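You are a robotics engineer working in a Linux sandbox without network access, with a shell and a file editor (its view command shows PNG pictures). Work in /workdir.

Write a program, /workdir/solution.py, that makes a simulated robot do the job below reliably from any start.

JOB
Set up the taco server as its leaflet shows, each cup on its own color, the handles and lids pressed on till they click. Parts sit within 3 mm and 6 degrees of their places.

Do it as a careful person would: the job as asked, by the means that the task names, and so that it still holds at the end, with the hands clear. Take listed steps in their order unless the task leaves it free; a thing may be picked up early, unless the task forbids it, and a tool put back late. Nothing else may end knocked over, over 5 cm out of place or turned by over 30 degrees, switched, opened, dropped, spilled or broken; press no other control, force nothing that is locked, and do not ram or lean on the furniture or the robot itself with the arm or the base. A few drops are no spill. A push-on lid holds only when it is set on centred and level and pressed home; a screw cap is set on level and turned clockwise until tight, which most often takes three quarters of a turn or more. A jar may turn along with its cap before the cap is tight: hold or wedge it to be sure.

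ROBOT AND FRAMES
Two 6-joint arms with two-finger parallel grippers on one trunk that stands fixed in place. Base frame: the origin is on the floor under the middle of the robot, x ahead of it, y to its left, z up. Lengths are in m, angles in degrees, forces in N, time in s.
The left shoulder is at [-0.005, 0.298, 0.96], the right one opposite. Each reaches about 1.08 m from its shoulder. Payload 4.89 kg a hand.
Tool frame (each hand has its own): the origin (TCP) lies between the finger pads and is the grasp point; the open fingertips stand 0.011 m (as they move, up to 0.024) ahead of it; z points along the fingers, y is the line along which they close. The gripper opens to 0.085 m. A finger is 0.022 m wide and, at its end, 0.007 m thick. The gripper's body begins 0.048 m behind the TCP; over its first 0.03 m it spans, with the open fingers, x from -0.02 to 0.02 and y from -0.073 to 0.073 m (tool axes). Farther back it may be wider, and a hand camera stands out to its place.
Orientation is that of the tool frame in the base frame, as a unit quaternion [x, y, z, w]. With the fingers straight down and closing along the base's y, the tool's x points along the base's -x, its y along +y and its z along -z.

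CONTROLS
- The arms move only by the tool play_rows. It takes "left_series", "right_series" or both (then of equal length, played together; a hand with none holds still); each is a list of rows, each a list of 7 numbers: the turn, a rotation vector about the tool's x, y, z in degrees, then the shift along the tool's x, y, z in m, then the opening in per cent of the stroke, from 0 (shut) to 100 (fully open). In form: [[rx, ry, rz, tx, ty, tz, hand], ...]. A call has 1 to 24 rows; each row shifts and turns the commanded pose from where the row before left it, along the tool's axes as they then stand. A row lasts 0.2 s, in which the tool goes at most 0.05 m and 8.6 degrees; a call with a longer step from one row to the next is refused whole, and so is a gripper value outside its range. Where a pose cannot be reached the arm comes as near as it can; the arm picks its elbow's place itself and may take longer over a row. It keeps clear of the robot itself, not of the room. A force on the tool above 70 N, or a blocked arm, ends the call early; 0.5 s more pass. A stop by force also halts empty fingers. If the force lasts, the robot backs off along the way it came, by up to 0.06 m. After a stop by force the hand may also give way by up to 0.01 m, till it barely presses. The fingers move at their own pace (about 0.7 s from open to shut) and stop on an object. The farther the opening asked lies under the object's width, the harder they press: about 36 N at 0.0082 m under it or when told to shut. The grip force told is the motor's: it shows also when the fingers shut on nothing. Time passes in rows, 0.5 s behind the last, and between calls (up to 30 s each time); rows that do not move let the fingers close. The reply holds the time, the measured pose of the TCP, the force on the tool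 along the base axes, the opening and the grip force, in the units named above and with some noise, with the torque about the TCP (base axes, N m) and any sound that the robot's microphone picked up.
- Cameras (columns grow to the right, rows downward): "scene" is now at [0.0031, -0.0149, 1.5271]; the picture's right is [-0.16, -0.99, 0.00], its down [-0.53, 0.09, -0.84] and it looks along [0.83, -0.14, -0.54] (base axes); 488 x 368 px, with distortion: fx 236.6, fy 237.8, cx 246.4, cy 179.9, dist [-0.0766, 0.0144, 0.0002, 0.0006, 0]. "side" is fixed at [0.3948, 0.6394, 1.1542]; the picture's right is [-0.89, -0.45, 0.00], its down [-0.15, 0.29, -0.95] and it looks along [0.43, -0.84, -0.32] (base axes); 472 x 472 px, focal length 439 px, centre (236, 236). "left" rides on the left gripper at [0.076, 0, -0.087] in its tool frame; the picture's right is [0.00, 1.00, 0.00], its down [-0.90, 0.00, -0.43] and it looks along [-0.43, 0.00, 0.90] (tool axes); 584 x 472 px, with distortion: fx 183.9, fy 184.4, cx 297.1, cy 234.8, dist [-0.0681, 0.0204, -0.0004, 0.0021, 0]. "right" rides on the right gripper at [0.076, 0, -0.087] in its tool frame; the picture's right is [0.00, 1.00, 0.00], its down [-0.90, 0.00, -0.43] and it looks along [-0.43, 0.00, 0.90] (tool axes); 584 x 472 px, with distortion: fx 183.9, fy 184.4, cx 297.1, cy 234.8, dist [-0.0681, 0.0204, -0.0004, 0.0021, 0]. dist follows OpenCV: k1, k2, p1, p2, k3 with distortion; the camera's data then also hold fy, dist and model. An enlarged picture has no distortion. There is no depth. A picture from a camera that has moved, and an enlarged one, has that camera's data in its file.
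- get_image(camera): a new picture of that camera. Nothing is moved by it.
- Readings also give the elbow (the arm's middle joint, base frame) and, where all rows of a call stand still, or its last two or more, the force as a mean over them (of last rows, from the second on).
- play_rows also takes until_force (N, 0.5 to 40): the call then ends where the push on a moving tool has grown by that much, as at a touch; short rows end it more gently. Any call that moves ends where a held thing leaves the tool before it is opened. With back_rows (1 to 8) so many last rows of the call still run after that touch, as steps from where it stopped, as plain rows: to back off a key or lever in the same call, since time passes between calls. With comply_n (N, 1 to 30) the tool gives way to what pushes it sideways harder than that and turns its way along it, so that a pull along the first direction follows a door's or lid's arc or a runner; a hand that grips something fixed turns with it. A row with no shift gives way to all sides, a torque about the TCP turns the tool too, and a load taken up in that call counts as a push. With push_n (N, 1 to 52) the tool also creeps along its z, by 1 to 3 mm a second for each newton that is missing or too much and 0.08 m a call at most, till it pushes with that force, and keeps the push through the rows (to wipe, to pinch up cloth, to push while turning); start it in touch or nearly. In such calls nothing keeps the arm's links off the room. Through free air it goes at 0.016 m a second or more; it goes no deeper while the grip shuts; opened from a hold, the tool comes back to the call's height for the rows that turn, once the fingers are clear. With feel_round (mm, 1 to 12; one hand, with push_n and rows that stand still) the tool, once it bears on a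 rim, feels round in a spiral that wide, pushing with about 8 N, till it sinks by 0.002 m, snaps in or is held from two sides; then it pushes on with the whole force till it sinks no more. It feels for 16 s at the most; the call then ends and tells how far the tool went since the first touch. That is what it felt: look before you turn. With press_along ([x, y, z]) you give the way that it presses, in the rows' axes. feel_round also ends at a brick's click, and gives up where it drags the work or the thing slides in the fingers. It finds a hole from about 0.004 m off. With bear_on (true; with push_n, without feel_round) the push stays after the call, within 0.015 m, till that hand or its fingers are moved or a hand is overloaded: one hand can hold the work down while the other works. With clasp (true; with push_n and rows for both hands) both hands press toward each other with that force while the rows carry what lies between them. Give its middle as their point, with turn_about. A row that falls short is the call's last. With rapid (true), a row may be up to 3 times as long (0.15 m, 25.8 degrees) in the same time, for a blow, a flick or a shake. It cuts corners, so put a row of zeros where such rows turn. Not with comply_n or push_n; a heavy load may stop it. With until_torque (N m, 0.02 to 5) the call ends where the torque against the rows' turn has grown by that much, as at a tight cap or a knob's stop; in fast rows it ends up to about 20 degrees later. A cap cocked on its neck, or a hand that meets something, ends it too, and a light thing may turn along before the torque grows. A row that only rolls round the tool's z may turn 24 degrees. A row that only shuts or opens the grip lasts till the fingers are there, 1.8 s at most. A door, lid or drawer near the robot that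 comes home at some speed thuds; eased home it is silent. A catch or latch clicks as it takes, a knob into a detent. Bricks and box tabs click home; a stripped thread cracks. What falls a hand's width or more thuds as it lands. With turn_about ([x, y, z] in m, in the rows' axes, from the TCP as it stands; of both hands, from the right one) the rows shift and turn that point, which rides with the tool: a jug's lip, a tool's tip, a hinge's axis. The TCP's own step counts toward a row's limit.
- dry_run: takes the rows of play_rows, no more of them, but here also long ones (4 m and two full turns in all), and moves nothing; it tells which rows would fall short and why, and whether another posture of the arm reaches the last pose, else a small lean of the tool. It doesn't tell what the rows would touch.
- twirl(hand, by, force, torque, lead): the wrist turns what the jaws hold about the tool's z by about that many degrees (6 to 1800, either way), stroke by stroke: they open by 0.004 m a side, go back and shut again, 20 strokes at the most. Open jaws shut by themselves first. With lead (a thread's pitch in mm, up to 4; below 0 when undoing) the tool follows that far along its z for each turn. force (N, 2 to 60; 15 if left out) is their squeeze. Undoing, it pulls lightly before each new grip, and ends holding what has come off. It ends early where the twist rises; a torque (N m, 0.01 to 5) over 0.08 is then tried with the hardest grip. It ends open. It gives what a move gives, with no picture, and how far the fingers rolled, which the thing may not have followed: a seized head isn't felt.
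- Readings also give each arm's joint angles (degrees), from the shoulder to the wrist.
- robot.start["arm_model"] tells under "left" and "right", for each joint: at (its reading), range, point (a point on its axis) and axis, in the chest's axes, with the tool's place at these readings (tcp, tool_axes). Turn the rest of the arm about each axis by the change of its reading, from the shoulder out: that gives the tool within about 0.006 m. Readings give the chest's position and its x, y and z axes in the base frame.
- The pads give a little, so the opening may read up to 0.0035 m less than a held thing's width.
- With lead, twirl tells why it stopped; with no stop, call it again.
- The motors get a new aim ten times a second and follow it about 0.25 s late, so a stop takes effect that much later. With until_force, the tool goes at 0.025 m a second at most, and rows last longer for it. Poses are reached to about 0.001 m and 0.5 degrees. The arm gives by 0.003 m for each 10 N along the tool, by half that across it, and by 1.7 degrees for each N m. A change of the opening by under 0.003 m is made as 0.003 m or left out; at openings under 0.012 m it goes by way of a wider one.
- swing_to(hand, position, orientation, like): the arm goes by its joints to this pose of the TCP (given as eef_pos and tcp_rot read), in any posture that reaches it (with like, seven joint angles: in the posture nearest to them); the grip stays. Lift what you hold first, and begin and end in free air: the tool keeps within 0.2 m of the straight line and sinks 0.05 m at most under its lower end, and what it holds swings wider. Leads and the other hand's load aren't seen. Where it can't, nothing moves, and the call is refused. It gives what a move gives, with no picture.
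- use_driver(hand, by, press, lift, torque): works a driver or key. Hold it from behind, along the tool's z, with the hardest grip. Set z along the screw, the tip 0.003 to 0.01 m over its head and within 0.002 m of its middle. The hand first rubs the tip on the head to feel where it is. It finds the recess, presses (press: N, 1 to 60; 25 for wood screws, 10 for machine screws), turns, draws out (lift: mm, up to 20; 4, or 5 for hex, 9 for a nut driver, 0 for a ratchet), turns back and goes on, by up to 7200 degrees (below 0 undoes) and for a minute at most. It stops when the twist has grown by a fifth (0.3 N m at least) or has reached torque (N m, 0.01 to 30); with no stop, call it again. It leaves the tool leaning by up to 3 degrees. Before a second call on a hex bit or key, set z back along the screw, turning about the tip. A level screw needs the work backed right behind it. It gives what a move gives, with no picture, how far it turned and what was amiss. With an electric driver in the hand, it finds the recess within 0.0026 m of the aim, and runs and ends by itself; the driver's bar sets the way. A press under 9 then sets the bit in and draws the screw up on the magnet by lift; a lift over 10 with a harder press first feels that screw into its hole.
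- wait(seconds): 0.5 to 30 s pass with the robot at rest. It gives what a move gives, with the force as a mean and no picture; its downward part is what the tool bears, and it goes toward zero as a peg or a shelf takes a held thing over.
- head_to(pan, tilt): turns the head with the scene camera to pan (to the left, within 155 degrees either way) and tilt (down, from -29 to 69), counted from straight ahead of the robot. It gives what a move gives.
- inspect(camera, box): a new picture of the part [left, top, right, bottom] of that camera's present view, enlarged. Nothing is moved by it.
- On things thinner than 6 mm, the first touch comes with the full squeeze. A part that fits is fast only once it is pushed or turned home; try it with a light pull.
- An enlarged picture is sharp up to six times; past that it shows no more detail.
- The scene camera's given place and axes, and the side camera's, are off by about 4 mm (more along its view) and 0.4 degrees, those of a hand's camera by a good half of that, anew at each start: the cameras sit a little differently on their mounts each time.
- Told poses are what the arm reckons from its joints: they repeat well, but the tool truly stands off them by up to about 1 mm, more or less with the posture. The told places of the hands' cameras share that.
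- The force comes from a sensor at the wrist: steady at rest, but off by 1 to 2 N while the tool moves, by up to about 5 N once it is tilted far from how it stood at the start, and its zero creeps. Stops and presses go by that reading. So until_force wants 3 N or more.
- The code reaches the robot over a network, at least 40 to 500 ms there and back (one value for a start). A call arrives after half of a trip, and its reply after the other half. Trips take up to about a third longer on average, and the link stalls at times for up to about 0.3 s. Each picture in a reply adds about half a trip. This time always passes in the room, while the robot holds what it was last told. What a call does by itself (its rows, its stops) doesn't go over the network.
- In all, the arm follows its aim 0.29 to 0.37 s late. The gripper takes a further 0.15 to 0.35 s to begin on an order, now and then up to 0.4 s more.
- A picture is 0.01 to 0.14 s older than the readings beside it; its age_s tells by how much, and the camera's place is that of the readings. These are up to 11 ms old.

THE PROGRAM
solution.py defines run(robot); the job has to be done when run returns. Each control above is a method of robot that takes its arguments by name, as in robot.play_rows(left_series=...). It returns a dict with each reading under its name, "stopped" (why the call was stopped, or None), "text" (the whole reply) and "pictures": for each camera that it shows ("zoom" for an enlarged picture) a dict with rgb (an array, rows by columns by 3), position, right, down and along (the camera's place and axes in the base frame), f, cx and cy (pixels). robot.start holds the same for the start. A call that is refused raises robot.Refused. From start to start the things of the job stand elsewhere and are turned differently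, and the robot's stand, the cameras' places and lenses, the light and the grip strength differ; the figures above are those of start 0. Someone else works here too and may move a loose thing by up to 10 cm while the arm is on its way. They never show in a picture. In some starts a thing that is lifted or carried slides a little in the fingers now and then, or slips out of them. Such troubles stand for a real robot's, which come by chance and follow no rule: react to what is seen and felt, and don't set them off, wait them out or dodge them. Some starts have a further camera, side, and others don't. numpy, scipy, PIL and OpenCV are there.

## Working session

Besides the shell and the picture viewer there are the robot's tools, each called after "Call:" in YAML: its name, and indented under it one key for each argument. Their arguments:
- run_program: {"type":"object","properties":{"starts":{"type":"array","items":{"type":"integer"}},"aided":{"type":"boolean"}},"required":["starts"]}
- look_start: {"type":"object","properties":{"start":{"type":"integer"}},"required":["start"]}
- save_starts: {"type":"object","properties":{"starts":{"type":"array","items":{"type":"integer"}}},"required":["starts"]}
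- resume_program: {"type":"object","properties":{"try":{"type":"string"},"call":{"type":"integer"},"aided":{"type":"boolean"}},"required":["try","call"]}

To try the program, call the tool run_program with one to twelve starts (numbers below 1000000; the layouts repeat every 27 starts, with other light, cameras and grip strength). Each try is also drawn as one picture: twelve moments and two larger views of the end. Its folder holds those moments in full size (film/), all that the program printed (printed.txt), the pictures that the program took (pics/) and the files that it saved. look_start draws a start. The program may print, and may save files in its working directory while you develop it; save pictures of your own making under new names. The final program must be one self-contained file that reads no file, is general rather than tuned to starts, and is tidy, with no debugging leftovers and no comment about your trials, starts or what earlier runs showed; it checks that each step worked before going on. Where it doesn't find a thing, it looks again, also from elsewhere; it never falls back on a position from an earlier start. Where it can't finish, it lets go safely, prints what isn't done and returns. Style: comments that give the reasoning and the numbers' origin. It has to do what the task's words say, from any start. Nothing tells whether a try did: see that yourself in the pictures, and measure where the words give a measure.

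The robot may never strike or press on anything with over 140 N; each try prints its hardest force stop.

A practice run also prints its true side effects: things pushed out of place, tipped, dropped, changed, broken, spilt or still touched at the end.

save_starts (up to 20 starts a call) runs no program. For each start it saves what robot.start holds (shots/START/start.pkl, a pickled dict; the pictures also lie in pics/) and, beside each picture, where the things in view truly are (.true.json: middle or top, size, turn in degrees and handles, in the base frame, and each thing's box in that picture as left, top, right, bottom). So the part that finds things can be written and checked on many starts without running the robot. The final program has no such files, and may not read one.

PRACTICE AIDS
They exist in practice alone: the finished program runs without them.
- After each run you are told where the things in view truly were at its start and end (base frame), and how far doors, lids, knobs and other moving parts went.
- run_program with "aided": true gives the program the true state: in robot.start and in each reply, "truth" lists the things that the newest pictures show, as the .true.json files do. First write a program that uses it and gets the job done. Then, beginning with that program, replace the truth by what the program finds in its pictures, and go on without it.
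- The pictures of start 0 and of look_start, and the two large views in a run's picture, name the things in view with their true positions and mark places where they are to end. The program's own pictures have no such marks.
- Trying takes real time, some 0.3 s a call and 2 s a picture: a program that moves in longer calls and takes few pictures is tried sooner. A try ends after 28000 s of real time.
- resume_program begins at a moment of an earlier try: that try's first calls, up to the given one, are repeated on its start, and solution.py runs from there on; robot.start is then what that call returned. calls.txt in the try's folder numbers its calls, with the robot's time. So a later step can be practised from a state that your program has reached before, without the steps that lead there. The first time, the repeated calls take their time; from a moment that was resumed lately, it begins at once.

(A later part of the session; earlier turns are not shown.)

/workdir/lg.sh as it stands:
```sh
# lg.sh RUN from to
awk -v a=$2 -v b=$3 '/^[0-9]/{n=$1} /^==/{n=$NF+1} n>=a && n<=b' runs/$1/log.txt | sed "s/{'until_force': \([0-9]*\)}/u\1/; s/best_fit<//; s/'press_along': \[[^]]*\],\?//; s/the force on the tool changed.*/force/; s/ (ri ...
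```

View /tmp/o.png

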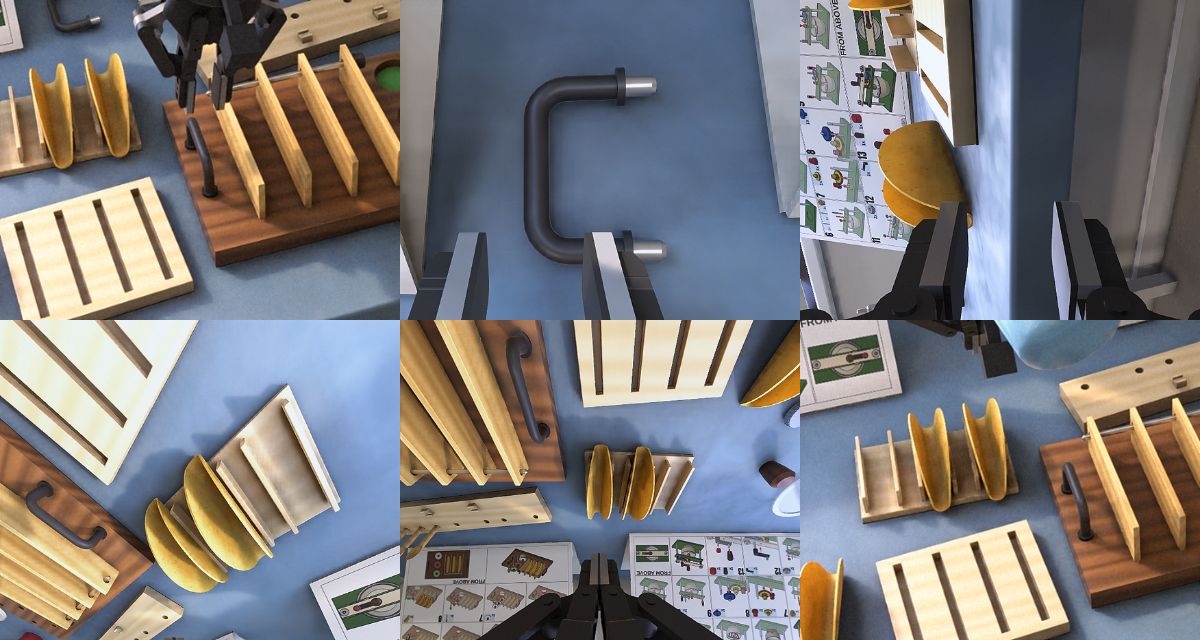

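```bash
cd /workdir; ls; wc -l src/*; bash lg.sh 047_start169 160 182 | cut -c1-260 | head -80
```

```text
E4.pkl
bench.py
bench.sh
bench_a0.pkl
bench_a1.pkl
bench_b0.pkl
bench_b1.pkl
bench_c0.pkl
bench_c1.pkl
bench_d0.pkl
bench_d1.pkl
bench_e0.pkl
bench_e1.pkl
bench_x0.pkl
build.py
cam.py
chk.py
data.py
dev_close.py
dev_collect.py
dev_drop.py
dev_dry.py
dev_inject.py
dev_job.py
dev_log.py
dev_res.py
dev_shell.py
dev_survey.py
dry.py
dry.sh
dry_fail.pkl
e1.py
e50.py
e51.py
e52.py
e53.py
e54.py
e55.py
e56.py
e60.py
e61.py
e62.py
e63.py
e64.py
e65.py
e66.py
e67.py
e68.py
e69.py
e70.py
e71.py
e72.py
e73.py
e74.py
e75.py
e76.py
e77.py
e78.py
e79.py
e80.py
e81.py
e82.py
e83.py
e84.py
e85.py
e86.py
e87.py
ed.py
ev.sh
exlib.py
final_042.py
fix.txt
lay.py
lg.sh
lib.py
lib_old.py
log.txt
mock.py
mont.py
o.txt
o1.txt
o2.txt
pics
rec.py
res.sh
resume.pkl
runs
shots
show.py
slides.py
solution.py
src
src_046
start0
t1.py
t10.py
t11.py
t12.py
t13.py
t13.sh
t14.py
t15.py
t16.py
t17.py
t18.py
t19.py
t2.py
t20.py
t21.py
t22.py
t23.py
t24.py
t25.py
t25.sh
t26.py
t27.py
t28.py
t29.py
t3.py
t30.py
t31.py
t32.py
t33.py
t34.py
t35.py
t36.py
t37.py
t38.py
t39.py
t4.py
t40.py
t41.py
t42.py
t43.py
t44.py
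t45.py
t46.py
t47.py
t48.py
t49.py
t5.py
t50.py
t51.py
t52.py
t53.py
t54.py
t55.py
t56.py
t57.py
t58.py
t59.py
t6.py
t60.py
t61.py
t62.py
t63.py
t64.py
t65.py
t66.py
t67.py
t68.py
t69.py
t7.py
t70.py
t71.py
t72.py
t73.py
t74.py
t75.py
t76.py
t77.py
t78.py
t79.py
t8.py
t80.py
t81.py
t82.py
t83.py
t84.py
t85.py
t86.py
t87.py
t88.py
t9.py
tr.py
viz.py
zoom.py
   143 src/a_head.py
   405 src/b_shapes.py
   282 src/c_vision.py
   231 src/d_search.py
   286 src/e_arm.py
   288 src/f_room.py
   234 src/g_survey.py
   375 src/h_grips.py
    60 src/i_seats.py
   195 src/j_hand.py
   213 src/k_job.py
    11 src/z_run.py
  2723 total
160 r 8 .0 {'push_n': 15, } [.7658, -.1812, .823] F [-3.4, .0, 15.0] w .0 25.9 [-3.23, .23, 13.71]
161 r 8 .0 {'push_n': 25, } [.7659, -.1813, .8228] F [-5.3, .5, 25.8] w .0 25.1 [-5.17, .54, 23.97]
162 r 8 .0 {'push_n': 35, } [.7657, -.1815, .8221] F [-9.0, -2.3, 34.7] w .0 26.2 snap [-8.78, -1.59, 33.43]
163 r 5 .0 [.7656, -.1816, .8745] F [.3, .0, -.8] w .0 26.4 
== handle 163
>> handle tilt 94 at [ 1.061 -.111 .747] edge(r w10 t37>38 c118) 10s
 misfit handle [-457.8 -174.6 -26.3] 122.5
164 r 24 3.2 [.9891, -.0994, .8763] F [1.6, .0, .3] w .0259 .0 
165 r 7 3.2 [1.0095, -.0922, .8079] F [.8, -.2, .2] w .0259 .1 
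 fit handle look .86 [55] [-0. -0. .1 -.1 -0. -0. ]
 fit handle look .87 [55] [ .1 -0. .1 -.2 -.3 -.4]
167 r 4 25.6 [1.0095, -.0922, .8079] F [.6, -.4, .5] w .0218 .1 
168 r 4 25.6 u10 [1.0399, -.0905, .7679] F [.9, .0, .4] w .0218 .2 
169 r 1 .0 [1.04, -.0905, .7679] F [1.1, .3, .6] w .01 36.1 
170 r 5 .0 [1.0402, -.0909, .7928] F [.9, .1, -.3] w .01 35.5 
171 r 24 .0 [.6794, -.2526, .8535] F [.2, 1.2, -.7] w .01 35.9 
172 r 24 .0 [.6052, -.1127, .8531] F [-1.3, -1.0, .1] w .01 35.7 
173 r 7 .0 [.5683, -.0424, .7932] F [-2.0, -.6, .4] w .01 35.6 
174 r 10 .0 u6 [.5681, -.0423, .768] F [-1.2, -.8, 1.6] w .01 35.8 
175 r 1 25.6 [.5681, -.0423, .768] F [-1.1, -1.1, 1.4] w .0215 .0 thud, thud 
176 r 7 25.6 [.5678, -.0738, .8078] F [-1.3, -.9, .6] w .0215 .0 thud 
>> handle tilt 94 at [ .589 -.021 .747] seat(r w10 t72>22 c43) 0s
 misfit handle [-0. 0. 0.] .0
178 r 24 3.2 [.6799, -.2522, .848] F [.8, 1.1, -.3] w .0255 .1 
179 r 23 3.2 [.5057, -.0221, .7651] F [2.0, -.7, 1.4] w .0255 .0 
 fit handle look .11 [54] [-.1 -.1 -.1 -0. -0. 0. ]
 fit handle look .16 [55] [ .2 1. -.2 .4 -.7 -.1]
!! Trying again: the handle is not where it was.
182 r 24 3.2 [.3199, -.5006, .9997] F [-.1, .2, .4] w .0255 .1 
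 fit base free_fit<find .60 [443] [ 0. -0. -0. -0. -0. -0.]
 fit base free_fit<find .60 [443] [ 0. -0. -0. -0. -0. -0.]
 fit base free_fit<find .60 [443] [ 0. 0. -0. -0. -0. -0.]
 fit base free_fit<find .60 [443] [ 0. -.1 -0. -0. -0. 0. ]
```

```bash
cd /workdir; cat src/h_grips.py
```

```text
# --------------------------------------------------------------------------
# Ways to hold the parts, and the choice among them
# --------------------------------------------------------------------------

# The tool's pose in the part's frame, the part's width there, and how much it is to be avoided.
Grip = namedtuple('Grip', 'pose width cost')
# One arm takes a part with one grip and brings it to the goal, a pose of the part.
# With a grip of no width, it pushes the part there with its shut fingertips.
Transfer = namedtuple('Transfer', 'arm grip goal cost')
STAND_OFF = 0.05  # the hand comes and goes along its fingers, from this far off
LIFT = 0.025      # enough to draw any part out of its holder
HOVER = 0.012     # the gap under a held part while it is measured over its place
TILTS = span(45, 7.5)


def pinches(point, across, inward, width, bite, tilts=TILTS, cost=0):
    """Grips that close along across on a point, and reach past it by bite along inward (mm).

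    The hand may tilt about the line of closing; the point then lies toward the pads' corner.
    """
    for tilt, spin in itertools.product(tilts, (1, -1)):
        along = swing(turn(across, tilt), inward)
        to_corner = -np.sign(tilt) * np.cross(across, along)
        aside = min(abs(tilt) / 45, 1) * max(PAD_HALF_WIDTH - 0.7 * bite * MM, 0)
        behind = (bite * MM - (PAD_HALF_WIDTH - aside) * (to_corner @ inward)) / (along @ inward)
        tcp = np.multiply(point, MM) - aside * to_corner + (behind - tip_ahead(width * MM)) * along
        yield Grip(frame(tcp, spin * np.cross(across, along), spin * across, along),
                   width * MM, cost + abs(tilt) ** 2 / 50)


def between_pads(body, tip, inset=0.0):
    """Those of some points that lie between pads which reach to tip, all in the tool's axes."""
    beside = np.abs(body[:, 0] - tip[0])
    return body[(beside < PAD_HALF_WIDTH - inset) & (body[:, 2] < tip[2] - inset)]


def grip_on(body, tip):
    """The middle and the width of what such pads pinch, and how far from opposite they bear on it.

    Gives nothing if they would only meet a slope.
    """
    points, core = between_pads(body, tip), between_pads(body, tip, 2.5 * MM)
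    if len(core) < 4 or np.ptp(core[:, 1]) < max(np.ptp(points[:, 1]) - 1.2 * MM, 3 * MM):
        return None
    low, high = points[:, 1].min(), points[:, 1].max()
    one, other = points[points[:, 1] < low + 0.7 * MM], points[points[:, 1] > high - 0.7 * MM]
    askew = np.maximum(one.min(0) - other.max(0), other.min(0) - one.max(0)).clip(0)[::2]
    return (low + high) / 2, high - low, norm(askew) / (high - low)


def divider_grips():
    for y, bite in lattice((0, -45, 45), (18, 13, 8)):
        yield from pinches((0, y, 42), X, -Z, 6, bite, cost=abs(y) + 6 * (18 - bite))


def rod_grips():
    """The rod is held close to its knob. On the board only the pads' corners fit in there."""
    for roll in (0, 7.5):
        _, across, up = turn(X, roll)[:3, :3].T
        yield from pinches((-15.5, 0, 0), across, -up, 6, 3.8, (0, -36, -45))


def handle_grips():
    bar, both_legs = (0, 0, HANDLE_BAR), 2 * HANDLE_LEG + 9.8
    for roll in TILTS:
        across, _, up = turn(Y, roll)[:3, :3].T
        yield from pinches(bar, across, -up, 9.8, 9, TILTS[::2], roll ** 2 / 50)
    yield from pinches((0, 0, 22), Y, -Z, both_legs, 14, cost=15)
    # A lying handle is taken aslant by its legs, so that a quarter turn stands it up.
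    # A steeper grip only serves to lay it down where there is more room.
    for flip in HANDLE.alike:
        down = -(HANDLE.rests[-1] @ flip)[2, :3]
        tilts = np.r_[TILTS, np.sign(down[0]) * np.array([51, 57])]
        yield from pinches((0, 0, 17), Y, down, both_legs, 5, tilts)
        for y in (0, -12, 12):
            yield from pinches((0, y, HANDLE_BAR), np.cross(down, Y), down, 9.8, 4,
                               cost=20 + abs(y))
        for side in (1, -1):
            yield from pinches((0, side * HANDLE_LEG, 17), Y, down, 9.8, 5, tilts, 50)


def cup_grips():
    """The cup is widest in its top 10 mm. Taken from below, it can be turned onto its side."""
    yield from pinches((0, 0, CUP_HEIGHT), Y, -Z, 54, 16, span(55, 11))
    yield from pinches((0, 0, CUP_HEIGHT - 10), Y, Z, 54, 6, (-55, -45, 45, 55))


def lid_grips():
    yield from pinches((0, 0, LID_KNOB_TOP), Y, -Z, 17.5, 11, span(55, 11))
    # Upside down, it is taken by its rim and turned over.
    yield from pinches((0, 0, 2), Y, Z, 60, 8, (-62, -55, -45, 45, 55, 62))


def spoon_grips():
    yield from pinches((0, 0, 93), Y, -Z, 4.4, 24)
    for across, bite in itertools.product(swing(turn(Z, np.arange(0, 360, 15)), X), (4, 2.5)):
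        inward = np.cross(across, Z)
        yield from pinches((0, 0, 53), across, inward, 8, bite, (40, 50, 58), 120 / bite)


def shell_grips():
    top = (0, 0, SHELL_HEIGHT)
    for roll in (0, 8, -8):  # less than its walls lean out by, so the pads still meet the rims
        across, _, up = turn(Y, roll)[:3, :3].T
        yield from pinches(top, across, -up, 34.3 * up[2], 11, span(60, 7.5), 10 * abs(roll))
    # Between two other shells there is room for the pads, but not for their carriers.
    for bite, cost in ((6.5, 25), (4.5, 60)):
        yield from pinches(top, X, -Z, 34.3, bite, cost=cost)
    # To reach far out, the hand leans over so much that one fingertip meets a wall.
    for roll in (22, -22):
        across, _, up = turn(Y, roll)[:3, :3].T
        for grip in pinches(top, across, -up, 35, 12, span(30, 15), 150):
            y = between_pads(carry(inv(grip.pose), SHELL.body), tip_ahead(grip.width) * Z)[:, 1]
            yield Grip(grip.pose @ shift((y.min() + y.max()) / 2 * Y), np.ptp(y), grip.cost)


def round_grips(shape, grips):
    """The grips from all round a round part."""
    grips = list(grips)
    return [grip._replace(pose=spin @ grip.pose) for spin in shape.alike for grip in grips]


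GRIPS = {
    DIVIDER: list(divider_grips()),
    ROD: round_grips(ROD, rod_grips()),
    HANDLE: list(handle_grips()),
    LID: round_grips(LID, lid_grips()),
    SPOON: list(spoon_grips()),
    SHELL: list(shell_grips()),
    **{cup: round_grips(cup, cup_grips()) for cup in CUPS.values()},
}


def makeshift_grips(part):
    """Grips from above on a part that lies anyhow. They do for moving it to a handier place."""
    body = carry(part.pose, part.shape.body) - part.middle
    axes = part.pose[:3, :3].T
    ways = np.vstack([axes, axes * (1, 1, 0), np.cross(axes, Z)])
    ways = unit(ways[(norm(ways) > 0.3) & (np.abs(ways[:, 2]) < 0.7)])
    ways = ways[~np.triu(np.abs(ways @ ways.T) > 0.998, 1).any(0)]  # each of them once
    for across, tilt in itertools.product(ways, span(40, 20)):
        along = swing(turn(across, tilt), unit(across[2] * across - Z))
        axes = frame(part.middle, np.cross(across, along), across, along)
        local = body @ axes[:3, :3]
        for x in span(part.shape.radius, 8 * MM):
            under = local[np.abs(local[:, 0] - x) < PAD_HALF_WIDTH]
            for bite in np.r_[4:9, 10:32:2] * MM if len(under) else ():
                depth = under[:, 2].min() + bite
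                y, width, askew = grip_on(under, (x, 0, depth)) or (0, STROKE, 1)
                crushes = part.shape.brittle and width < 12 * MM  # the jaws overshoot that opening
                if crushes or width > STROKE - 4 * MM or askew > 0.6:
                    continue  # rubber holds up to 30 degrees askew
                tool = shift((x, y, depth - tip_ahead(width)))
                if gap_to(np.c_[local, 0 * local[:, 0]], tool, hand_boxes(width + 3 * MM), MM) > 0:
                    cost = 100 + 150 * askew + abs(x) / MM + tilt ** 2 / 50 + 0.2 / bite
                    for spin in (0, 180):
                        yield Grip(inv(part.pose) @ axes @ tool @ turn(Z, spin), width, cost)


def fingertip_poses():
    """Tool poses in which the lowest edge of the shut fingertips lies at the origin."""
    corners = lattice((-PAD_HALF_WIDTH, PAD_HALF_WIDTH), (-6.5 * MM, 6.5 * MM), [tip_ahead(0)])
    for tilt, axis, yaw in itertools.product((0, 20, -20, 40, -40), (X, Y), range(0, 360, 30)):
        tool = turn(Z, yaw) @ DOWN @ turn(axis, tilt)
        tips = swing(tool, corners)
        yield moved_to(tool, -tips[tips[:, 2] < tips[:, 2].min() + MM].mean(0))


class Planner:
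    """Chooses the arm and the grip that bring a part to its seat, or a step nearer to that."""

    # The gap left on either side of the part as the fingers pass it, and what a tight one costs.
    GAPS = ((6 * MM, 0), (4 * MM, 8), (2.5 * MM, 20), (1.5 * MM, 45))

    def __init__(self, room, part, seat=None):
        self.room, self.part, self.seat = room, part, seat
        self.cloud = room.obstacles(but=part)
        room.map_roof()

    def opening(self, tool, width):
        """The widest opening with which the hand comes and goes there, and its cost."""
        cloud = self.cloud[norm(self.cloud[:, :3] - place_of(tool)) < 0.25]

        def clear(back, opening):
            gap = 0.7 * MM + 0.05 * back
            return self.room.clearance(tool @ shift(-back * Z), opening, cloud, gap) >= gap

        for gap, cost in self.GAPS if clear(0, width) else ():
            opening = np.clip(width + 2 * gap, 12 * MM, STROKE)  # the jaws overshoot smaller ones
            if all(clear(back, opening) for back in np.linspace(0, STAND_OFF, 4)):
                return opening, cost
        return None, np.inf

    def strain(self, arm, tools, outward):
        """The arm's strain on its way to the tool poses and off along outward."""
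        stops = np.array([tools, tools @ shift(-STAND_OFF * Z), shift(outward) @ tools])
        return np.where(self.room.allows(arm, stops), arm.posture(stops)[2], np.inf).max(0)

    def screening(self, arm, tools, point):
        """By how many millimetres, up to 20, the arm comes too near the head's sight of a point."""
        centres, radii = arm.spheres(tools)
        beside = norm(np.cross(centres - point, unit(place_of(self.room.rig.head.mount) - point)))
        return np.clip(20 - (beside - radii).min(-1) / MM, 0, 20)

    def price(self, grip):
        """A grip that has failed is tried less gladly, and so is any that closes the same way."""
        alike = [other for other in self.seat.failed_grips if abs(other.width - grip.width) < 2 * MM
                 and abs(other.pose[:3, 1] @ grip.pose[:3, 1]) > 0.95]
        same = [other for other in alike if np.allclose(grip.pose, other.pose, atol=5e-3)]
        return grip.cost + 15 * (len(alike) + len(same))

    def transfer(self, grips, start, goal, outward=LIFT * Z, spins=()):
        """The best transfer from one pose to another, which is entered against outward."""
        alike = self.part.shape.alike
        goals = goal @ np.array([*alike, *spins])
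        poses = np.array([grip.pose for grip in grips])
        takes, leaves = start @ poses, goals @ poses[:, None]
        prices = [self.price(grip) for grip in grips]
        over_goal = carry(goal, self.part.shape.middle) + outward
        # The right arm has all of the base in easy reach, and its camera is trued up already.
        costs = np.array([
            (self.strain(arm, takes, LIFT * Z) + prices)[:, None]
            + self.strain(arm, leaves, outward) + 40 * (arm.side == 'left')
            + 0.5 * self.screening(arm, shift(outward) @ leaves, over_goal)
            + 0.02 * (np.abs(arm.posture(takes)[1])[:, None] + np.abs(arm.posture(leaves)[1]))
            for arm in self.room.rig.arms])
        costs += 40 * (2 + takes[:, None, 2, 2] + leaves[..., 2, 2])  # upright is best
        costs[..., len(alike):] += 100  # it takes another grip to turn the part right
        best, tightness = Transfer(None, None, None, np.inf), {}
        for a, g, k in zip(*np.unravel_index(np.argsort(costs, axis=None)[:1500], costs.shape)):
            if costs[a, g, k] >= best.cost:
                break
            if g not in tightness:
                tightness[g] = self.opening(takes[g], grips[g].width)[1]
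            cost = costs[a, g, k] + tightness[g]
            if cost < best.cost:
                cost += self.opening(leaves[g, k], grips[g].width)[1]
            if cost < best.cost:
                best = Transfer(self.room.rig.arms[a], grips[g], goals[k], cost)
        return best if best.arm else None

    def direct(self, start=None):
        """The best transfer into the seat."""
        part, seat, base = self.part, self.seat, self.room.base.pose
        return self.transfer(GRIPS[part.shape], part.pose if start is None else start,
                             base @ shift(seat.short * seat.outward) @ seat.pose,
                             swing(base, seat.outward) * (seat.depth - seat.short + HOVER),
                             part.shape.spins)

    def roomiest(self, spots, turns, free, wanted):
        """The best spot for each turn of the part and each stretch of the table.

        It has the wanted margin of free cells round it or, on a crowded table, the widest there is.
        """
        room, shape = self.room, self.part.shape
        others = [part for part in room.parts if part is not self.part]
        space = np.minimum(ndimage.distance_transform_edt(free) * CELL, room.distance_from(others))
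        space[norm(room.cells - room.rig.arms[0].root) > 0.95] = 0
        stretches, found = np.floor(spots[:, 1, 3] / 0.1), []
        for turned in turns:
            x, y, _ = carry(turned, shape.middle)
            poses = spots @ shift((-x, -y, 0)) @ shape.grounded(turned, 0)
            margins = space[room.cell_of(carry(poses, shape.wire[::3, :3]))].min(1)
            for stretch in np.unique(stretches[margins > 6 * MM]):
                best = np.argmax(margins * (stretches == stretch))
                found.append((min(margins[best], wanted), poses[best]))
        return [pose for margin, pose in found if margin == max(margin for margin, _ in found)]

    def on_bare_table(self, rest):
        """Poses on bare table in which the part is turned as in a rest, but for its heading."""
        room = self.room
        # Another kit lies on the table's left half.
        own = room.bare & (room.cells[..., 1] < room.base.middle[1] + 0.35)
        spots = shift(room.cells[::5, ::5][own[::5, ::5]])
        upright_drum = self.part.shape.round_about == 2 and abs(rest[2, 2]) > 0.99
        yaws = np.arange(0, 360, 360 if upright_drum else 45)
        return self.roomiest(spots, turn(Z, yaws) @ rest, room.bare, 0.025)

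    def over_the_edge(self, rest):
        """Poses in which the part juts out over the table's front, for a finger to get under it."""
        room = self.room
        spots = room.front @ shift(lattice([8 * MM], span(0.8, 0.02), [0]))
        turns = turn(Z, np.arange(0, 360, 90)) @ rest
        return self.roomiest(spots, turns, room.bare | ~room.top, 0.01)

    def staged(self):
        """A transfer to a place on the table from which the part gets into its seat."""
        part, shape = self.part, self.part.shape
        grips = [grip for grip in (*GRIPS[shape], *makeshift_grips(part))
                 if self.opening(part.pose @ grip.pose, grip.width)[0]]
        # A part that leans, or is held by one end, turns in the jaws: it might fall off the edge.
        flat = norm(six_of(inv(part.pose) @ shape.toppled(part.pose, 0))[3:]) < 8
        sure = [grip for grip in grips
                if flat and abs(carry(inv(grip.pose), shape.middle)[0]) < 0.02]
        into_the_open = None  # failing that, the next move is found more easily there
        # Set down just as it is turned now, the part will topple into the nearest of its rests.
        for places, turns, grips in ((self.on_bare_table, shape.plain_rests, grips),
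                                     (self.on_bare_table, [part.pose], grips),
                                     (self.over_the_edge, shape.plain_rests, sure)):
            firsts = [self.transfer(grips, part.pose, pose)
                      for each in turns if grips for pose in places(each)]
            best, least = None, np.inf
            for first in sorted(filter(None, firsts), key=lambda transfer: transfer.cost):
                into_the_open = into_the_open or first
                lying = shape.toppled(first.goal, self.room.height)
                second = first.cost < least and self.direct(lying)
                if second and first.cost + second.cost < least:
                    best, least = first, first.cost + second.cost
            if best:
                return best
        return into_the_open

    def is_doubtful(self, grip):
        """Is a grip on a fallen part tighter than it is measured, or has one failed before?"""
        tightness = self.opening(self.part.pose @ grip.pose, grip.width)[1]
        shaky = tightness > 10 or len(self.seat.failed_grips) > 1
        return self.part.astray and grip.width and shaky

    def ways_out(self):
        """Level shifts that bring the part into the open without much rubbing, the best first."""
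        part, room = self.part, self.room
        body = carry(part.pose, part.shape.body)[::len(part.shape.body) // 400 + 1]
        others = np.vstack([room.clutter[:, :3], *[carry(other.pose, other.shape.body)
                                                   for other in room.parts if other is not part]])
        others = KDTree(others[others[:, 2] > body[:, 2].min() + 2 * MM])
        longest = np.eye(3)[np.argmax(np.ptp(part.shape.bounds, axis=0))]
        lengthwise = heading(swing(part.pose, longest))
        ways = []
        for way in swing(turn(Z, lengthwise + np.arange(0, 360, 15)), X):
            shifts = np.arange(0, 0.07, 6 * MM)[:, None] * way
            gaps, _ = others.query(body + shifts[:, None], distance_upper_bound=0.025)
            gaps = gaps.clip(0, 0.025)
            rubbing = np.maximum.accumulate((gaps < 1.5 * MM).mean(1))
            gains = (gaps.mean(1) - gaps[0].mean()
                     - 0.2 * (rubbing - rubbing[0]) - 0.02 * norm(shifts))
            on_table = room.top[room.cell_of(body + 1.2 * shifts[:, None])].all(1)
            ways += [(gain, way) for gain, way in zip(gains * on_table, shifts) if gain > 2 * MM]
        return [way for _, way in sorted(ways, key=lambda entry: -entry[0])]

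    def pushed(self):
        """A way to push a part that is hemmed in out into the open, from behind its middle."""
        part, room, arm = self.part, self.room, self.room.rig.arms[0]
        body = carry(part.pose, part.shape.body)
        body, foot = np.c_[body, 0 * body[:, 0]], np.r_[part.middle[:2], body[:, 2].min() + 2 * MM]
        cloud, fingers = self.cloud[norm(self.cloud[:, :3] - foot) < 0.3], hand_boxes(0.0)
        cloud[cloud[:, 3] == CELL, 3] = 0  # a push stops at a touch, so holders need no margin
        stand_offs = shift(np.linspace(0, -STAND_OFF, 4)[:, None] * Z)

        def clear(poses):
            return (all(room.clearance(pose, 0.0, cloud, 1 * MM) >= 1 * MM for pose in poses)
                    and room.allows(arm, poses).all())

        @cache
        def starts(bearing):
            grips, axes = [], shift(foot) @ turn(Z, bearing)
            offsets = lattice([0], span(16, 8), (0, 7))
            for tool, off in itertools.product(fingertip_poses(), offsets):
                tool = axes @ shift(off * MM) @ tool
                if gap_to(body, tool, fingers, 0) > -1.5 * MM:
                    continue  # it would pass the part by
                while any(gap_to(points, tool, fingers, MM) < MM for points in (body[::23], body)):
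                    tool = shift(swing(axes, -3 * MM * X)) @ tool
                if clear(tool @ stand_offs):
                    cost = 40 * (1 + tool[2, 2]) + norm(off)
                    grips.append(Grip(inv(part.pose) @ tool, 0.0, cost))
            return sorted(grips, key=self.price)

        for way in self.ways_out():
            for grip in starts(round(heading(way))):
                sweep = shift(np.linspace(way, 0.15 * way, 6)) @ part.pose @ grip.pose
                if clear(sweep) and clear(sweep[0] @ stand_offs):
                    return Transfer(arm, grip, shift(way) @ part.pose, grip.cost)
        return None
```

```bash
cd /workdir; cat src/j_hand.py src/k_job.py src/z_run.py
```

```text
# --------------------------------------------------------------------------
# Taking, placing and pressing one part
# --------------------------------------------------------------------------

class Handling:
    """One arm at work on one part."""

    TOUCH, GENTLE = 6, 3.5  # newtons; the force sensor errs by up to 2 N

    def __init__(self, survey, arm, part):
        self.survey, self.room, self.arm, self.part = survey, survey.room, arm, part
        self.origin = part.pose  # where the part was taken

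    def look(self, twins=(np.eye(4),)):
        """Measure the resting part from where the hand is now."""
        part = self.part
        view = self.arm.camera.view(part.surround(0.015))
        lean = 3 if part.shape in (HANDLE, SPOON, SHELL) else 0
        fits = [best_fit(part.shape, part.pose @ twin, [view], (3 * MM, 3 * MM, 0, lean, lean, 3),
                         (1 * MM, 1 * MM, 0.4 * MM, 0.3, 0.3, 0.5), self.room.screens(but=part))
                for twin in twins]
        fit = max(fits, key=lambda fit: fit.score)
        if fit.score > 0.3:
            part.pose = fit.pose
        elif not part.astray:  # else it has just been seen from all sides
            self.survey.miss(part)
            raise Lost(f'the {part.shape.name} is not where it was')

    def hover(self):
        self.room.travel(self.arm, self.room.lookout(self.arm, self.part.middle, 0.22))

    def look_from_the_side(self):
        """Tell which end of a divider has the hole: from above it does not show."""
        arm, part = self.arm, self.part
        across = swing(part.pose, X)
        across *= np.sign(across @ (part.middle - arm.root))
        self.room.travel(arm, self.room.lookout(arm, part.middle, 0.2, unit(0.8 * across - Z)))
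        self.look(part.shape.twins)

    def take(self, grip):
        arm, part, room = self.arm, self.part, self.room
        arm.opening = min(grip.width + 16 * MM, STROKE)
        room.travel(arm, part.pose @ grip.pose @ shift(-STAND_OFF * Z))
        self.look()
        tool, planner = part.pose @ grip.pose, Planner(room, part)
        opening, cost = planner.opening(tool, grip.width)
        if not np.isfinite(cost + planner.strain(arm, tool, LIFT * Z)):
            raise Setback(f'the {part.shape.name} needs another grip')
        arm.opening = opening
        arm.move(tool @ shift(-STAND_OFF * Z), settle=3)
        if arm.move(tool, until_force=10):
            arm.move(tool @ shift(-STAND_OFF * Z))
            raise Lost(f'the fingers met something on their way to the {part.shape.name}')
        arm.held, arm.hold, arm.held_width = part, inv(arm.pose) @ part.pose, grip.width
        if part.shape.brittle:
            square_on = abs(grip.pose[0, 1]) > 0.98 and not part.astray
            arm.pinch_lightly(grip.width, (0.3 if square_on else 1.5) * MM)
        else:
            arm.jaws(max(grip.width - part.shape.squeeze, 0))
        # The pads give by up to 3.5 mm.
        if not arm.is_holding or abs(arm.width - grip.width) > 3.5 * MM:
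            self.let_go()
            part.astray = True
            raise Setback(f'the jaws missed the {part.shape.name}')
        self.origin = part.pose
        if arm.nudge(LIFT * Z, 8 * MM) or not arm.is_holding:
            raise Setback(f'the {part.shape.name} did not come along')

    def sight(self, mouth, lead):
        """Measure the base round a point on it, and how the part sits in the hand."""
        arm, part, room = self.arm, self.part, self.room
        part.pose = arm.pose @ arm.hold
        views = self.survey.views_on_base(arm, np.vstack(
            [part.surround(0.01), mouth + lattice((-0.08, 0.08), (-0.08, 0.08), (0, 0.04))]))
        pads = arm.pose @ shift((tip_ahead(arm.width) - 6 * MM) * Z)
        # A part slides and turns in the plane of the pads; only a round bar can also roll in them.
        roll = 2 if part.shape is HANDLE else 0
        fit = best_fit(part.shape, part.pose, views, (5 * MM, 0.7 * MM, 9 * MM, roll, 6, roll),
                       (0.6 * MM, 0.6 * MM, 0.6 * MM, 0.2, 0.5, 0.2), room.screens(but=part),
                       pads, lead)
        if fit.score < 0.25 or not arm.is_holding:
            raise Setback(f'the {part.shape.name} is not seen in the hand')
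        part.pose, arm.hold = fit.pose, inv(arm.pose) @ fit.pose

    def sink(self, tool, inward, near_enough):
        """Go along inward to a tool pose, feeling for the way. Gives what is left to go."""
        arm, brittle = self.arm, self.part.shape.brittle
        gentle = brittle or inward[2] > -0.5  # a level push of 6 N slides the base
        arm.move(shift((not brittle) * 0.5 * MM * inward) @ tool, 3 * MM,
                 until_force=self.GENTLE if gentle else self.TOUCH)
        if place_of(tool - arm.pose) @ inward > near_enough and arm.is_holding and not gentle:
            arm.push(inward, 14, feel_round=3)
        return place_of(tool - arm.pose) @ inward

    def insert(self, seat, goal):
        """Bring the held part to its goal in the seat, by sight first and then by touch."""
        arm, base = self.arm, self.room.base
        goal, way = inv(base.pose) @ goal, seat.depth - seat.short

        def tool(out):
            return base.pose @ shift(out * seat.outward) @ goal @ inv(arm.hold)

        self.room.travel(arm, tool(way + HOVER))
        # Each new try aims to another side, by about the play of the parts in their holes.
        asides = iter(np.r_[[0 * Z], circle(0 * Z, 1.1 * MM, 5, seat.outward)[1:]])
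        for lead in (0.12, 0.03, 0.03, 0, 0, 0):  # at first it most likely sits as it was taken
            self.sight(carry(base.pose, place_of(seat.pose) * (1, 1, 0)), lead)
            off = six_of(inv(arm.pose) @ tool(way + HOVER))
            if norm(off[:3]) < 5 * MM and norm(off[3:]) < 4:
                aside = shift(swing(base.pose, next(asides)))
                arm.move(aside @ tool(way + 5 * MM))
                left = self.sink(aside @ tool(0), -swing(base.pose, seat.outward),
                                 3 * MM if seat.snap else 1.5 * MM)
                print('   to go %.1f' % (left * 1e3), file=LOG)  # DEV
                if left < max(2.5 * MM, seat.snap):
                    return
            arm.move(tool(way + HOVER))
        raise Setback(f'the {self.part.shape.name} does not go into its place')

    def lay_down(self, goal):
        """Set the held part on the table, or back into its holder."""
        tool = goal @ inv(self.arm.hold)
        self.room.travel(self.arm, shift(LIFT * Z) @ tool)
        self.sink(tool, -Z, 4 * MM)

    def let_go(self, gap=0.0):
        """Open as wide as there is room for, and back off. The part settles by the gap under it."""
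        arm, part = self.arm, self.part
        part.pose = shift(-gap * Z) @ arm.pose @ arm.hold
        opening, _ = Planner(self.room, part).opening(arm.pose, arm.held_width)
        arm.jaws(max(opening or 12 * MM, arm.width + 3 * MM))
        arm.held = None
        arm.move(arm.pose @ shift(-STAND_OFF * Z), 0.01)

    def empty(self):
        """Free the hand after a setback. Put back or fallen, the part has to be looked at anew."""
        arm = self.arm
        arm.follow([], 4)  # jaws that lost their part take a moment to shut
        if arm.is_holding:
            try:
                self.lay_down(self.origin)
            except Setback:
                arm.nudge((self.room.height - arm.pose[2, 3]) * Z, 5 * MM, until_force=self.GENTLE)
        else:  # the hand runs on for up to three rows after a loss
            back = place_of(self.origin - arm.pose @ arm.hold) * (1, 1, 0)
            self.part.trail = unit(back) * min(norm(back), 3 * ROW_SHIFT)
        self.let_go()
        self.part.astray = True

    def push_aside(self, grip, goal):
        """Push the part toward a goal with the shut fingertips, as far as it goes easily."""
        arm, part = self.arm, self.part
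        tool = part.pose @ grip.pose
        arm.opening, part.astray = 0.0, True
        self.room.travel(arm, tool @ shift(-STAND_OFF * Z))
        arm.move(tool, 5 * MM, until_force=self.GENTLE)
        arm.nudge(place_of(goal - part.pose), 4 * MM, until_force=self.GENTLE)
        part.pose = shift(place_of(arm.pose - tool) * (1, 1, 0)) @ part.pose
        arm.move(arm.pose @ shift(-STAND_OFF * Z))

    def poise(self, tip, yaws):
        """Bring the shut fingertips to a point, pointing down and turned by one of the yaws."""
        arm, room = self.arm, self.room
        turns = turn(Z, heading(swing(room.base.pose, X)) + np.array(yaws))
        tools = shift(tip + tip_ahead(0) * Z) @ turns @ DOWN
        _, roll, strain = arm.posture(tools)
        arm.opening = 0.0
        costs = np.where(room.allows(arm, tools), strain + abs(roll), np.inf)
        room.travel(arm, tools[np.argmin(costs)])

    def press(self, forces):
        """Press on the part's top with shut fingers, ever harder. Tells whether it clicked."""
        arm, part, rig = self.arm, self.part, self.room.rig
        rig.clicked = False
        self.poise(carry(part.pose, part.shape.bounds[1] * Z) + 8 * MM * Z, (0, 90, 180, 270))
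        arm.nudge(-20 * MM * Z, 3 * MM, until_force=self.TOUCH)
        for force in forces:
            if not rig.clicked:
                arm.push(-Z, force, 1.6)
        arm.nudge(0.07 * Z)  # up to 25 mm of this only take the strain off the arm
        return rig.clicked

    def shove(self, seat):
        """Push the tie rod home by its knob."""
        arm, base = self.arm, self.room.base
        behind = np.array([ROD_KNOB * MM + PAD_HALF_WIDTH, 0, -7 * MM])
        outward = swing(base.pose, seat.outward)
        end = carry(base.pose @ seat.pose, behind)
        way = place_of(self.part.pose - base.pose @ seat.pose) @ outward + 8 * MM
        self.poise(end + way * outward, (0, 180))
        arm.nudge(-(way + 3 * MM) * outward, 3 * MM, until_force=self.GENTLE)
        left = max((place_of(arm.pose) - end) @ outward, 0)
        self.part.pose = shift(left * outward) @ base.pose @ seat.pose
        arm.nudge(5 * MM * outward)
        arm.nudge(STAND_OFF * Z)


# --------------------------------------------------------------------------
# The job
# --------------------------------------------------------------------------

class Job:
    PATIENCE = 10  # setbacks at one place
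    PRESSES = (15, 25, 35, 45, 52)  # newtons; a push fit takes up to 45

    def __init__(self, robot):
        self.rig = Rig(robot)
        self.room = Room(self.rig)
        self.survey = Survey(self.room)
        self.steps = seats_in_order()
        self.due = []       # the seats of the steps that have been begun
        self.hand = None    # the handling that is under way
        self.upset = False  # has something gone wrong since the last look round?

    def handle(self, part, arm=None):
        """Put an arm to work on a part, with the other arm out of its way."""
        arm = arm or self.rig.arms[0]
        self.survey.park(self.rig.other(arm))
        if not arm.camera.trued:
            self.survey.true_up(arm.camera)
        self.hand = Handling(self.survey, arm, part)
        return self.hand

    def plan(self, seat, parts):
        """One of the parts and its next move: into the seat or else to a handier place."""
        planners = [Planner(self.room, part, seat) for part in parts]
        for move in (Planner.direct, Planner.staged, Planner.pushed):
            plans = list(filter(all, zip(planners, map(move, planners))))
            if plans:  # the most awkward part goes first, while there is most room on the base
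                planner, transfer = max(plans, key=lambda plan: (plan[0].part.astray, plan[1].cost))
                push = planner.is_doubtful(transfer.grip) and planner.pushed()
                return planner.part, push or transfer
        return None

    def make_room(self, parts):
        """A seated fellow that hems in one of the parts, and the move that takes it away."""
        pairs = [(norm(seat.part.middle - part.middle), seat) for part in parts for seat in self.due
                 if seat.part and seat.shape is part.shape and not seat.locked]
        for distance, seat in sorted(pairs, key=lambda pair: pair[0]):
            transfer = distance < 0.1 and Planner(self.room, seat.part, seat).staged()
            if transfer:
                return seat.vacate(), transfer
        return None

    def choose(self, seat, parts):
        """The next move toward filling the seat. What has fallen on the base goes first."""
        in_the_way = [part for part in parts if self.room.is_on_base(part.cloud()[:, :3])]
        for group in (in_the_way, [part for part in parts if part not in in_the_way]):
            choice = self.plan(seat, group) or self.make_room(group)
            if choice:
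                return choice
        for part in parts:
            self.survey.miss(part)
        raise Lost(f'no {seat.shape.name} is in sight and in reach')

    def make_move(self, seat, part, transfer):
        """Carry out one move. Tells whether the part is now in the seat, the right way round."""
        hand, base = self.handle(part, transfer.arm), self.room.base
        last_move = seat.holds(transfer.goal @ shift(-seat.short * seat.outward), base)
        if part.shape is SPOON:  # it may roll on its stem: only a grip on its bowl sets it square
            last_move &= transfer.grip.width < 6 * MM
        seat.failed_grips.append(transfer.grip)  # until it has proved itself
        part.berths = [part.pose, transfer.goal]
        if transfer.grip.width:
            hand.take(transfer.grip)
            if self.room.is_on_base(place_of(transfer.goal)):
                self.rig.clicked = False
                hand.insert(seat, transfer.goal)
                seat.clicked, seat.adopted, part.astray = self.rig.clicked, False, False
                hand.let_go(seat.short * seat.outward[2])
            else:
                hand.lay_down(transfer.goal)
                hand.let_go()
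            seat.failed_grips.pop()
        else:
            hand.push_aside(transfer.grip, transfer.goal)
        return last_move

    def bring(self, seat):
        """Fetch a part and put it into the seat, unless one has fallen into it."""
        room, parts = self.room, self.room.loose(seat.shape)
        for part in parts:
            if not seat.adopted and part.astray and seat.holds(part.pose, room.base, seat.snap):
                self.handle(part).hover()
                seat.adopted = True
                return part
        part, transfer = self.choose(seat, parts)
        if part in parts and part.shape is DIVIDER and part.pose[2, 2] > 0.9:
            self.handle(part).look_from_the_side()
            part, transfer = self.choose(seat, [part])
        for _ in range(5):
            if self.make_move(seat, part, transfer):
                return part
            self.survey.trace_all()
            parts = [each for each in parts if each is part or each.astray]
            part, transfer = self.choose(seat, parts)
        raise Setback(f'no grip serves for the {part.shape.name}')

    def is_home(self, seat, views):
        """Measure a seat's part in some views, and compare with its place."""
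        part = seat.part
        if seat.clicked:
            part.pose = self.room.base.pose @ seat.pose
        fit = best_fit(part.shape, part.pose, views, (3 * MM, 3 * MM, 3 * MM, 2, 2, 2),
                       (1 * MM, 1 * MM, 0.7 * MM, 0.5, 0.5, 0.5), self.room.screens(but=part))
        if fit.seen > 15:
            if fit.score < 0.25:
                raise Setback(f'the {part.shape.name} is not in its place')
            part.pose = fit.pose
        return seat.holds(part.pose, self.room.base)

    def check(self, seat):
        """Is the part at its place, as seen from where the hand is now?"""
        views = self.survey.views_on_base(self.hand.arm, seat.part.surround(0.05))
        return self.is_home(seat, views)

    def finish(self, seat):
        """Bring a part that has entered its seat all the way home. Tells whether it is."""
        shape, hand = seat.shape, self.hand
        home = self.check(seat)
        if seat.snap and not seat.clicked:
            # A press would wedge a part that does not stand square.
            square = seat.holds(seat.part.pose, self.room.base, seat.snap)
            home = seat.clicked = square and hand.press(self.PRESSES)
        elif not home and shape is ROD:
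            hand.shove(seat)
            home = self.check(seat)
        elif not home and (seat.clicked or shape in (DIVIDER, SPOON)):
            hand.press(self.PRESSES[:1])
            home = self.check(seat)
        return home

    def install(self, seat):
        if seat.part:
            self.handle(seat.part).hover()
        else:
            seat.part = self.bring(seat)
            seat.part.seated, seat.part.astray = True, False
            # Another fallen part may have been leaning on this one.
            self.upset = any(part.astray for part in self.room.parts)
        seat.done = self.finish(seat)
        if not seat.done:
            raise Setback(f'the {seat.shape.name} does not sit right')

    def reopen(self, seat, reason):
        """Note a setback at a seat. A loose part in it is looked at anew, from all sides."""
        print(f'Trying again: {reason}.')
        self.upset, seat.done = True, False
        seat.setbacks += 1
        if seat.part and not seat.locked and seat.setbacks < self.PATIENCE:
            seat.vacate().astray = True

    def review(self):
        """Look whether later work has moved any part off its place."""
        room, arm = self.room, self.handle(self.room.base).arm
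        room.travel(arm, room.lookout(arm, room.base.middle, 0.28))
        views = self.survey.views_on_base(arm, room.base.surround(0.04))
        fallen = [(part.pose, part.shape.solids) for part in room.parts if part.astray]
        for seat in filter(lambda seat: seat.done, self.due):
            # A closed cup is measured by its lid, and a fallen part would mislead the fit.
            closed = seat.locked and seat.shape in CUPS.values()
            if not closed and not sunk_share(seat.part.cloud()[:, :3], fallen, 5 * MM):
                try:
                    if not self.is_home(seat, views):
                        raise Setback(f'the {seat.shape.name} has shifted')
                except Setback as setback:
                    self.reopen(seat, setback)

    def look_round(self, setbacks):
        """Bring the room's model up to date after a setback."""
        self.survey.trace_all()
        if self.survey.stale:
            self.survey.take_stock((0.03, -0.03, 0)[setbacks % 3])  # from other places each time
        self.upset = False
        self.review()

    def open_seats(self):
        return [seat for seat in self.due if not seat.done and seat.setbacks < self.PATIENCE]

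    def assemble(self):
        self.survey.begin()
        self.survey.take_stock()
        for step in self.steps:
            self.due += step
            while self.open_seats():
                seat = self.open_seats()[0]
                try:
                    if self.upset:
                        self.look_round(seat.setbacks)
                    else:
                        self.install(seat)
                        if not self.open_seats():
                            self.review()
                except (Setback, self.rig.robot.Refused) as setback:
                    self.survey.stale |= isinstance(setback, Lost)
                    self.reopen(seat, setback)
                    self.free_hand()
            if not all(seat.part for seat in self.due):
                raise Setback('a step cannot be finished')

    def free_hand(self):
        if self.hand and self.hand.arm.held:
            self.hand.empty()

    def withdraw(self):
        self.free_hand()
        for arm in self.rig.arms:
            self.survey.park(arm)


def run(robot):
    job = Job(robot)
    for work in (job.assemble, job.withdraw):
        try:
            work()
        except (Setback, robot.Refused) as setback:
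            print(f'Stopped: {setback}.')
    missing = [seat.shape.name for step in job.steps for seat in step if not seat.done]
    print('Not done: ' + ', '.join(missing) if missing else 'The taco server is set up.')
```

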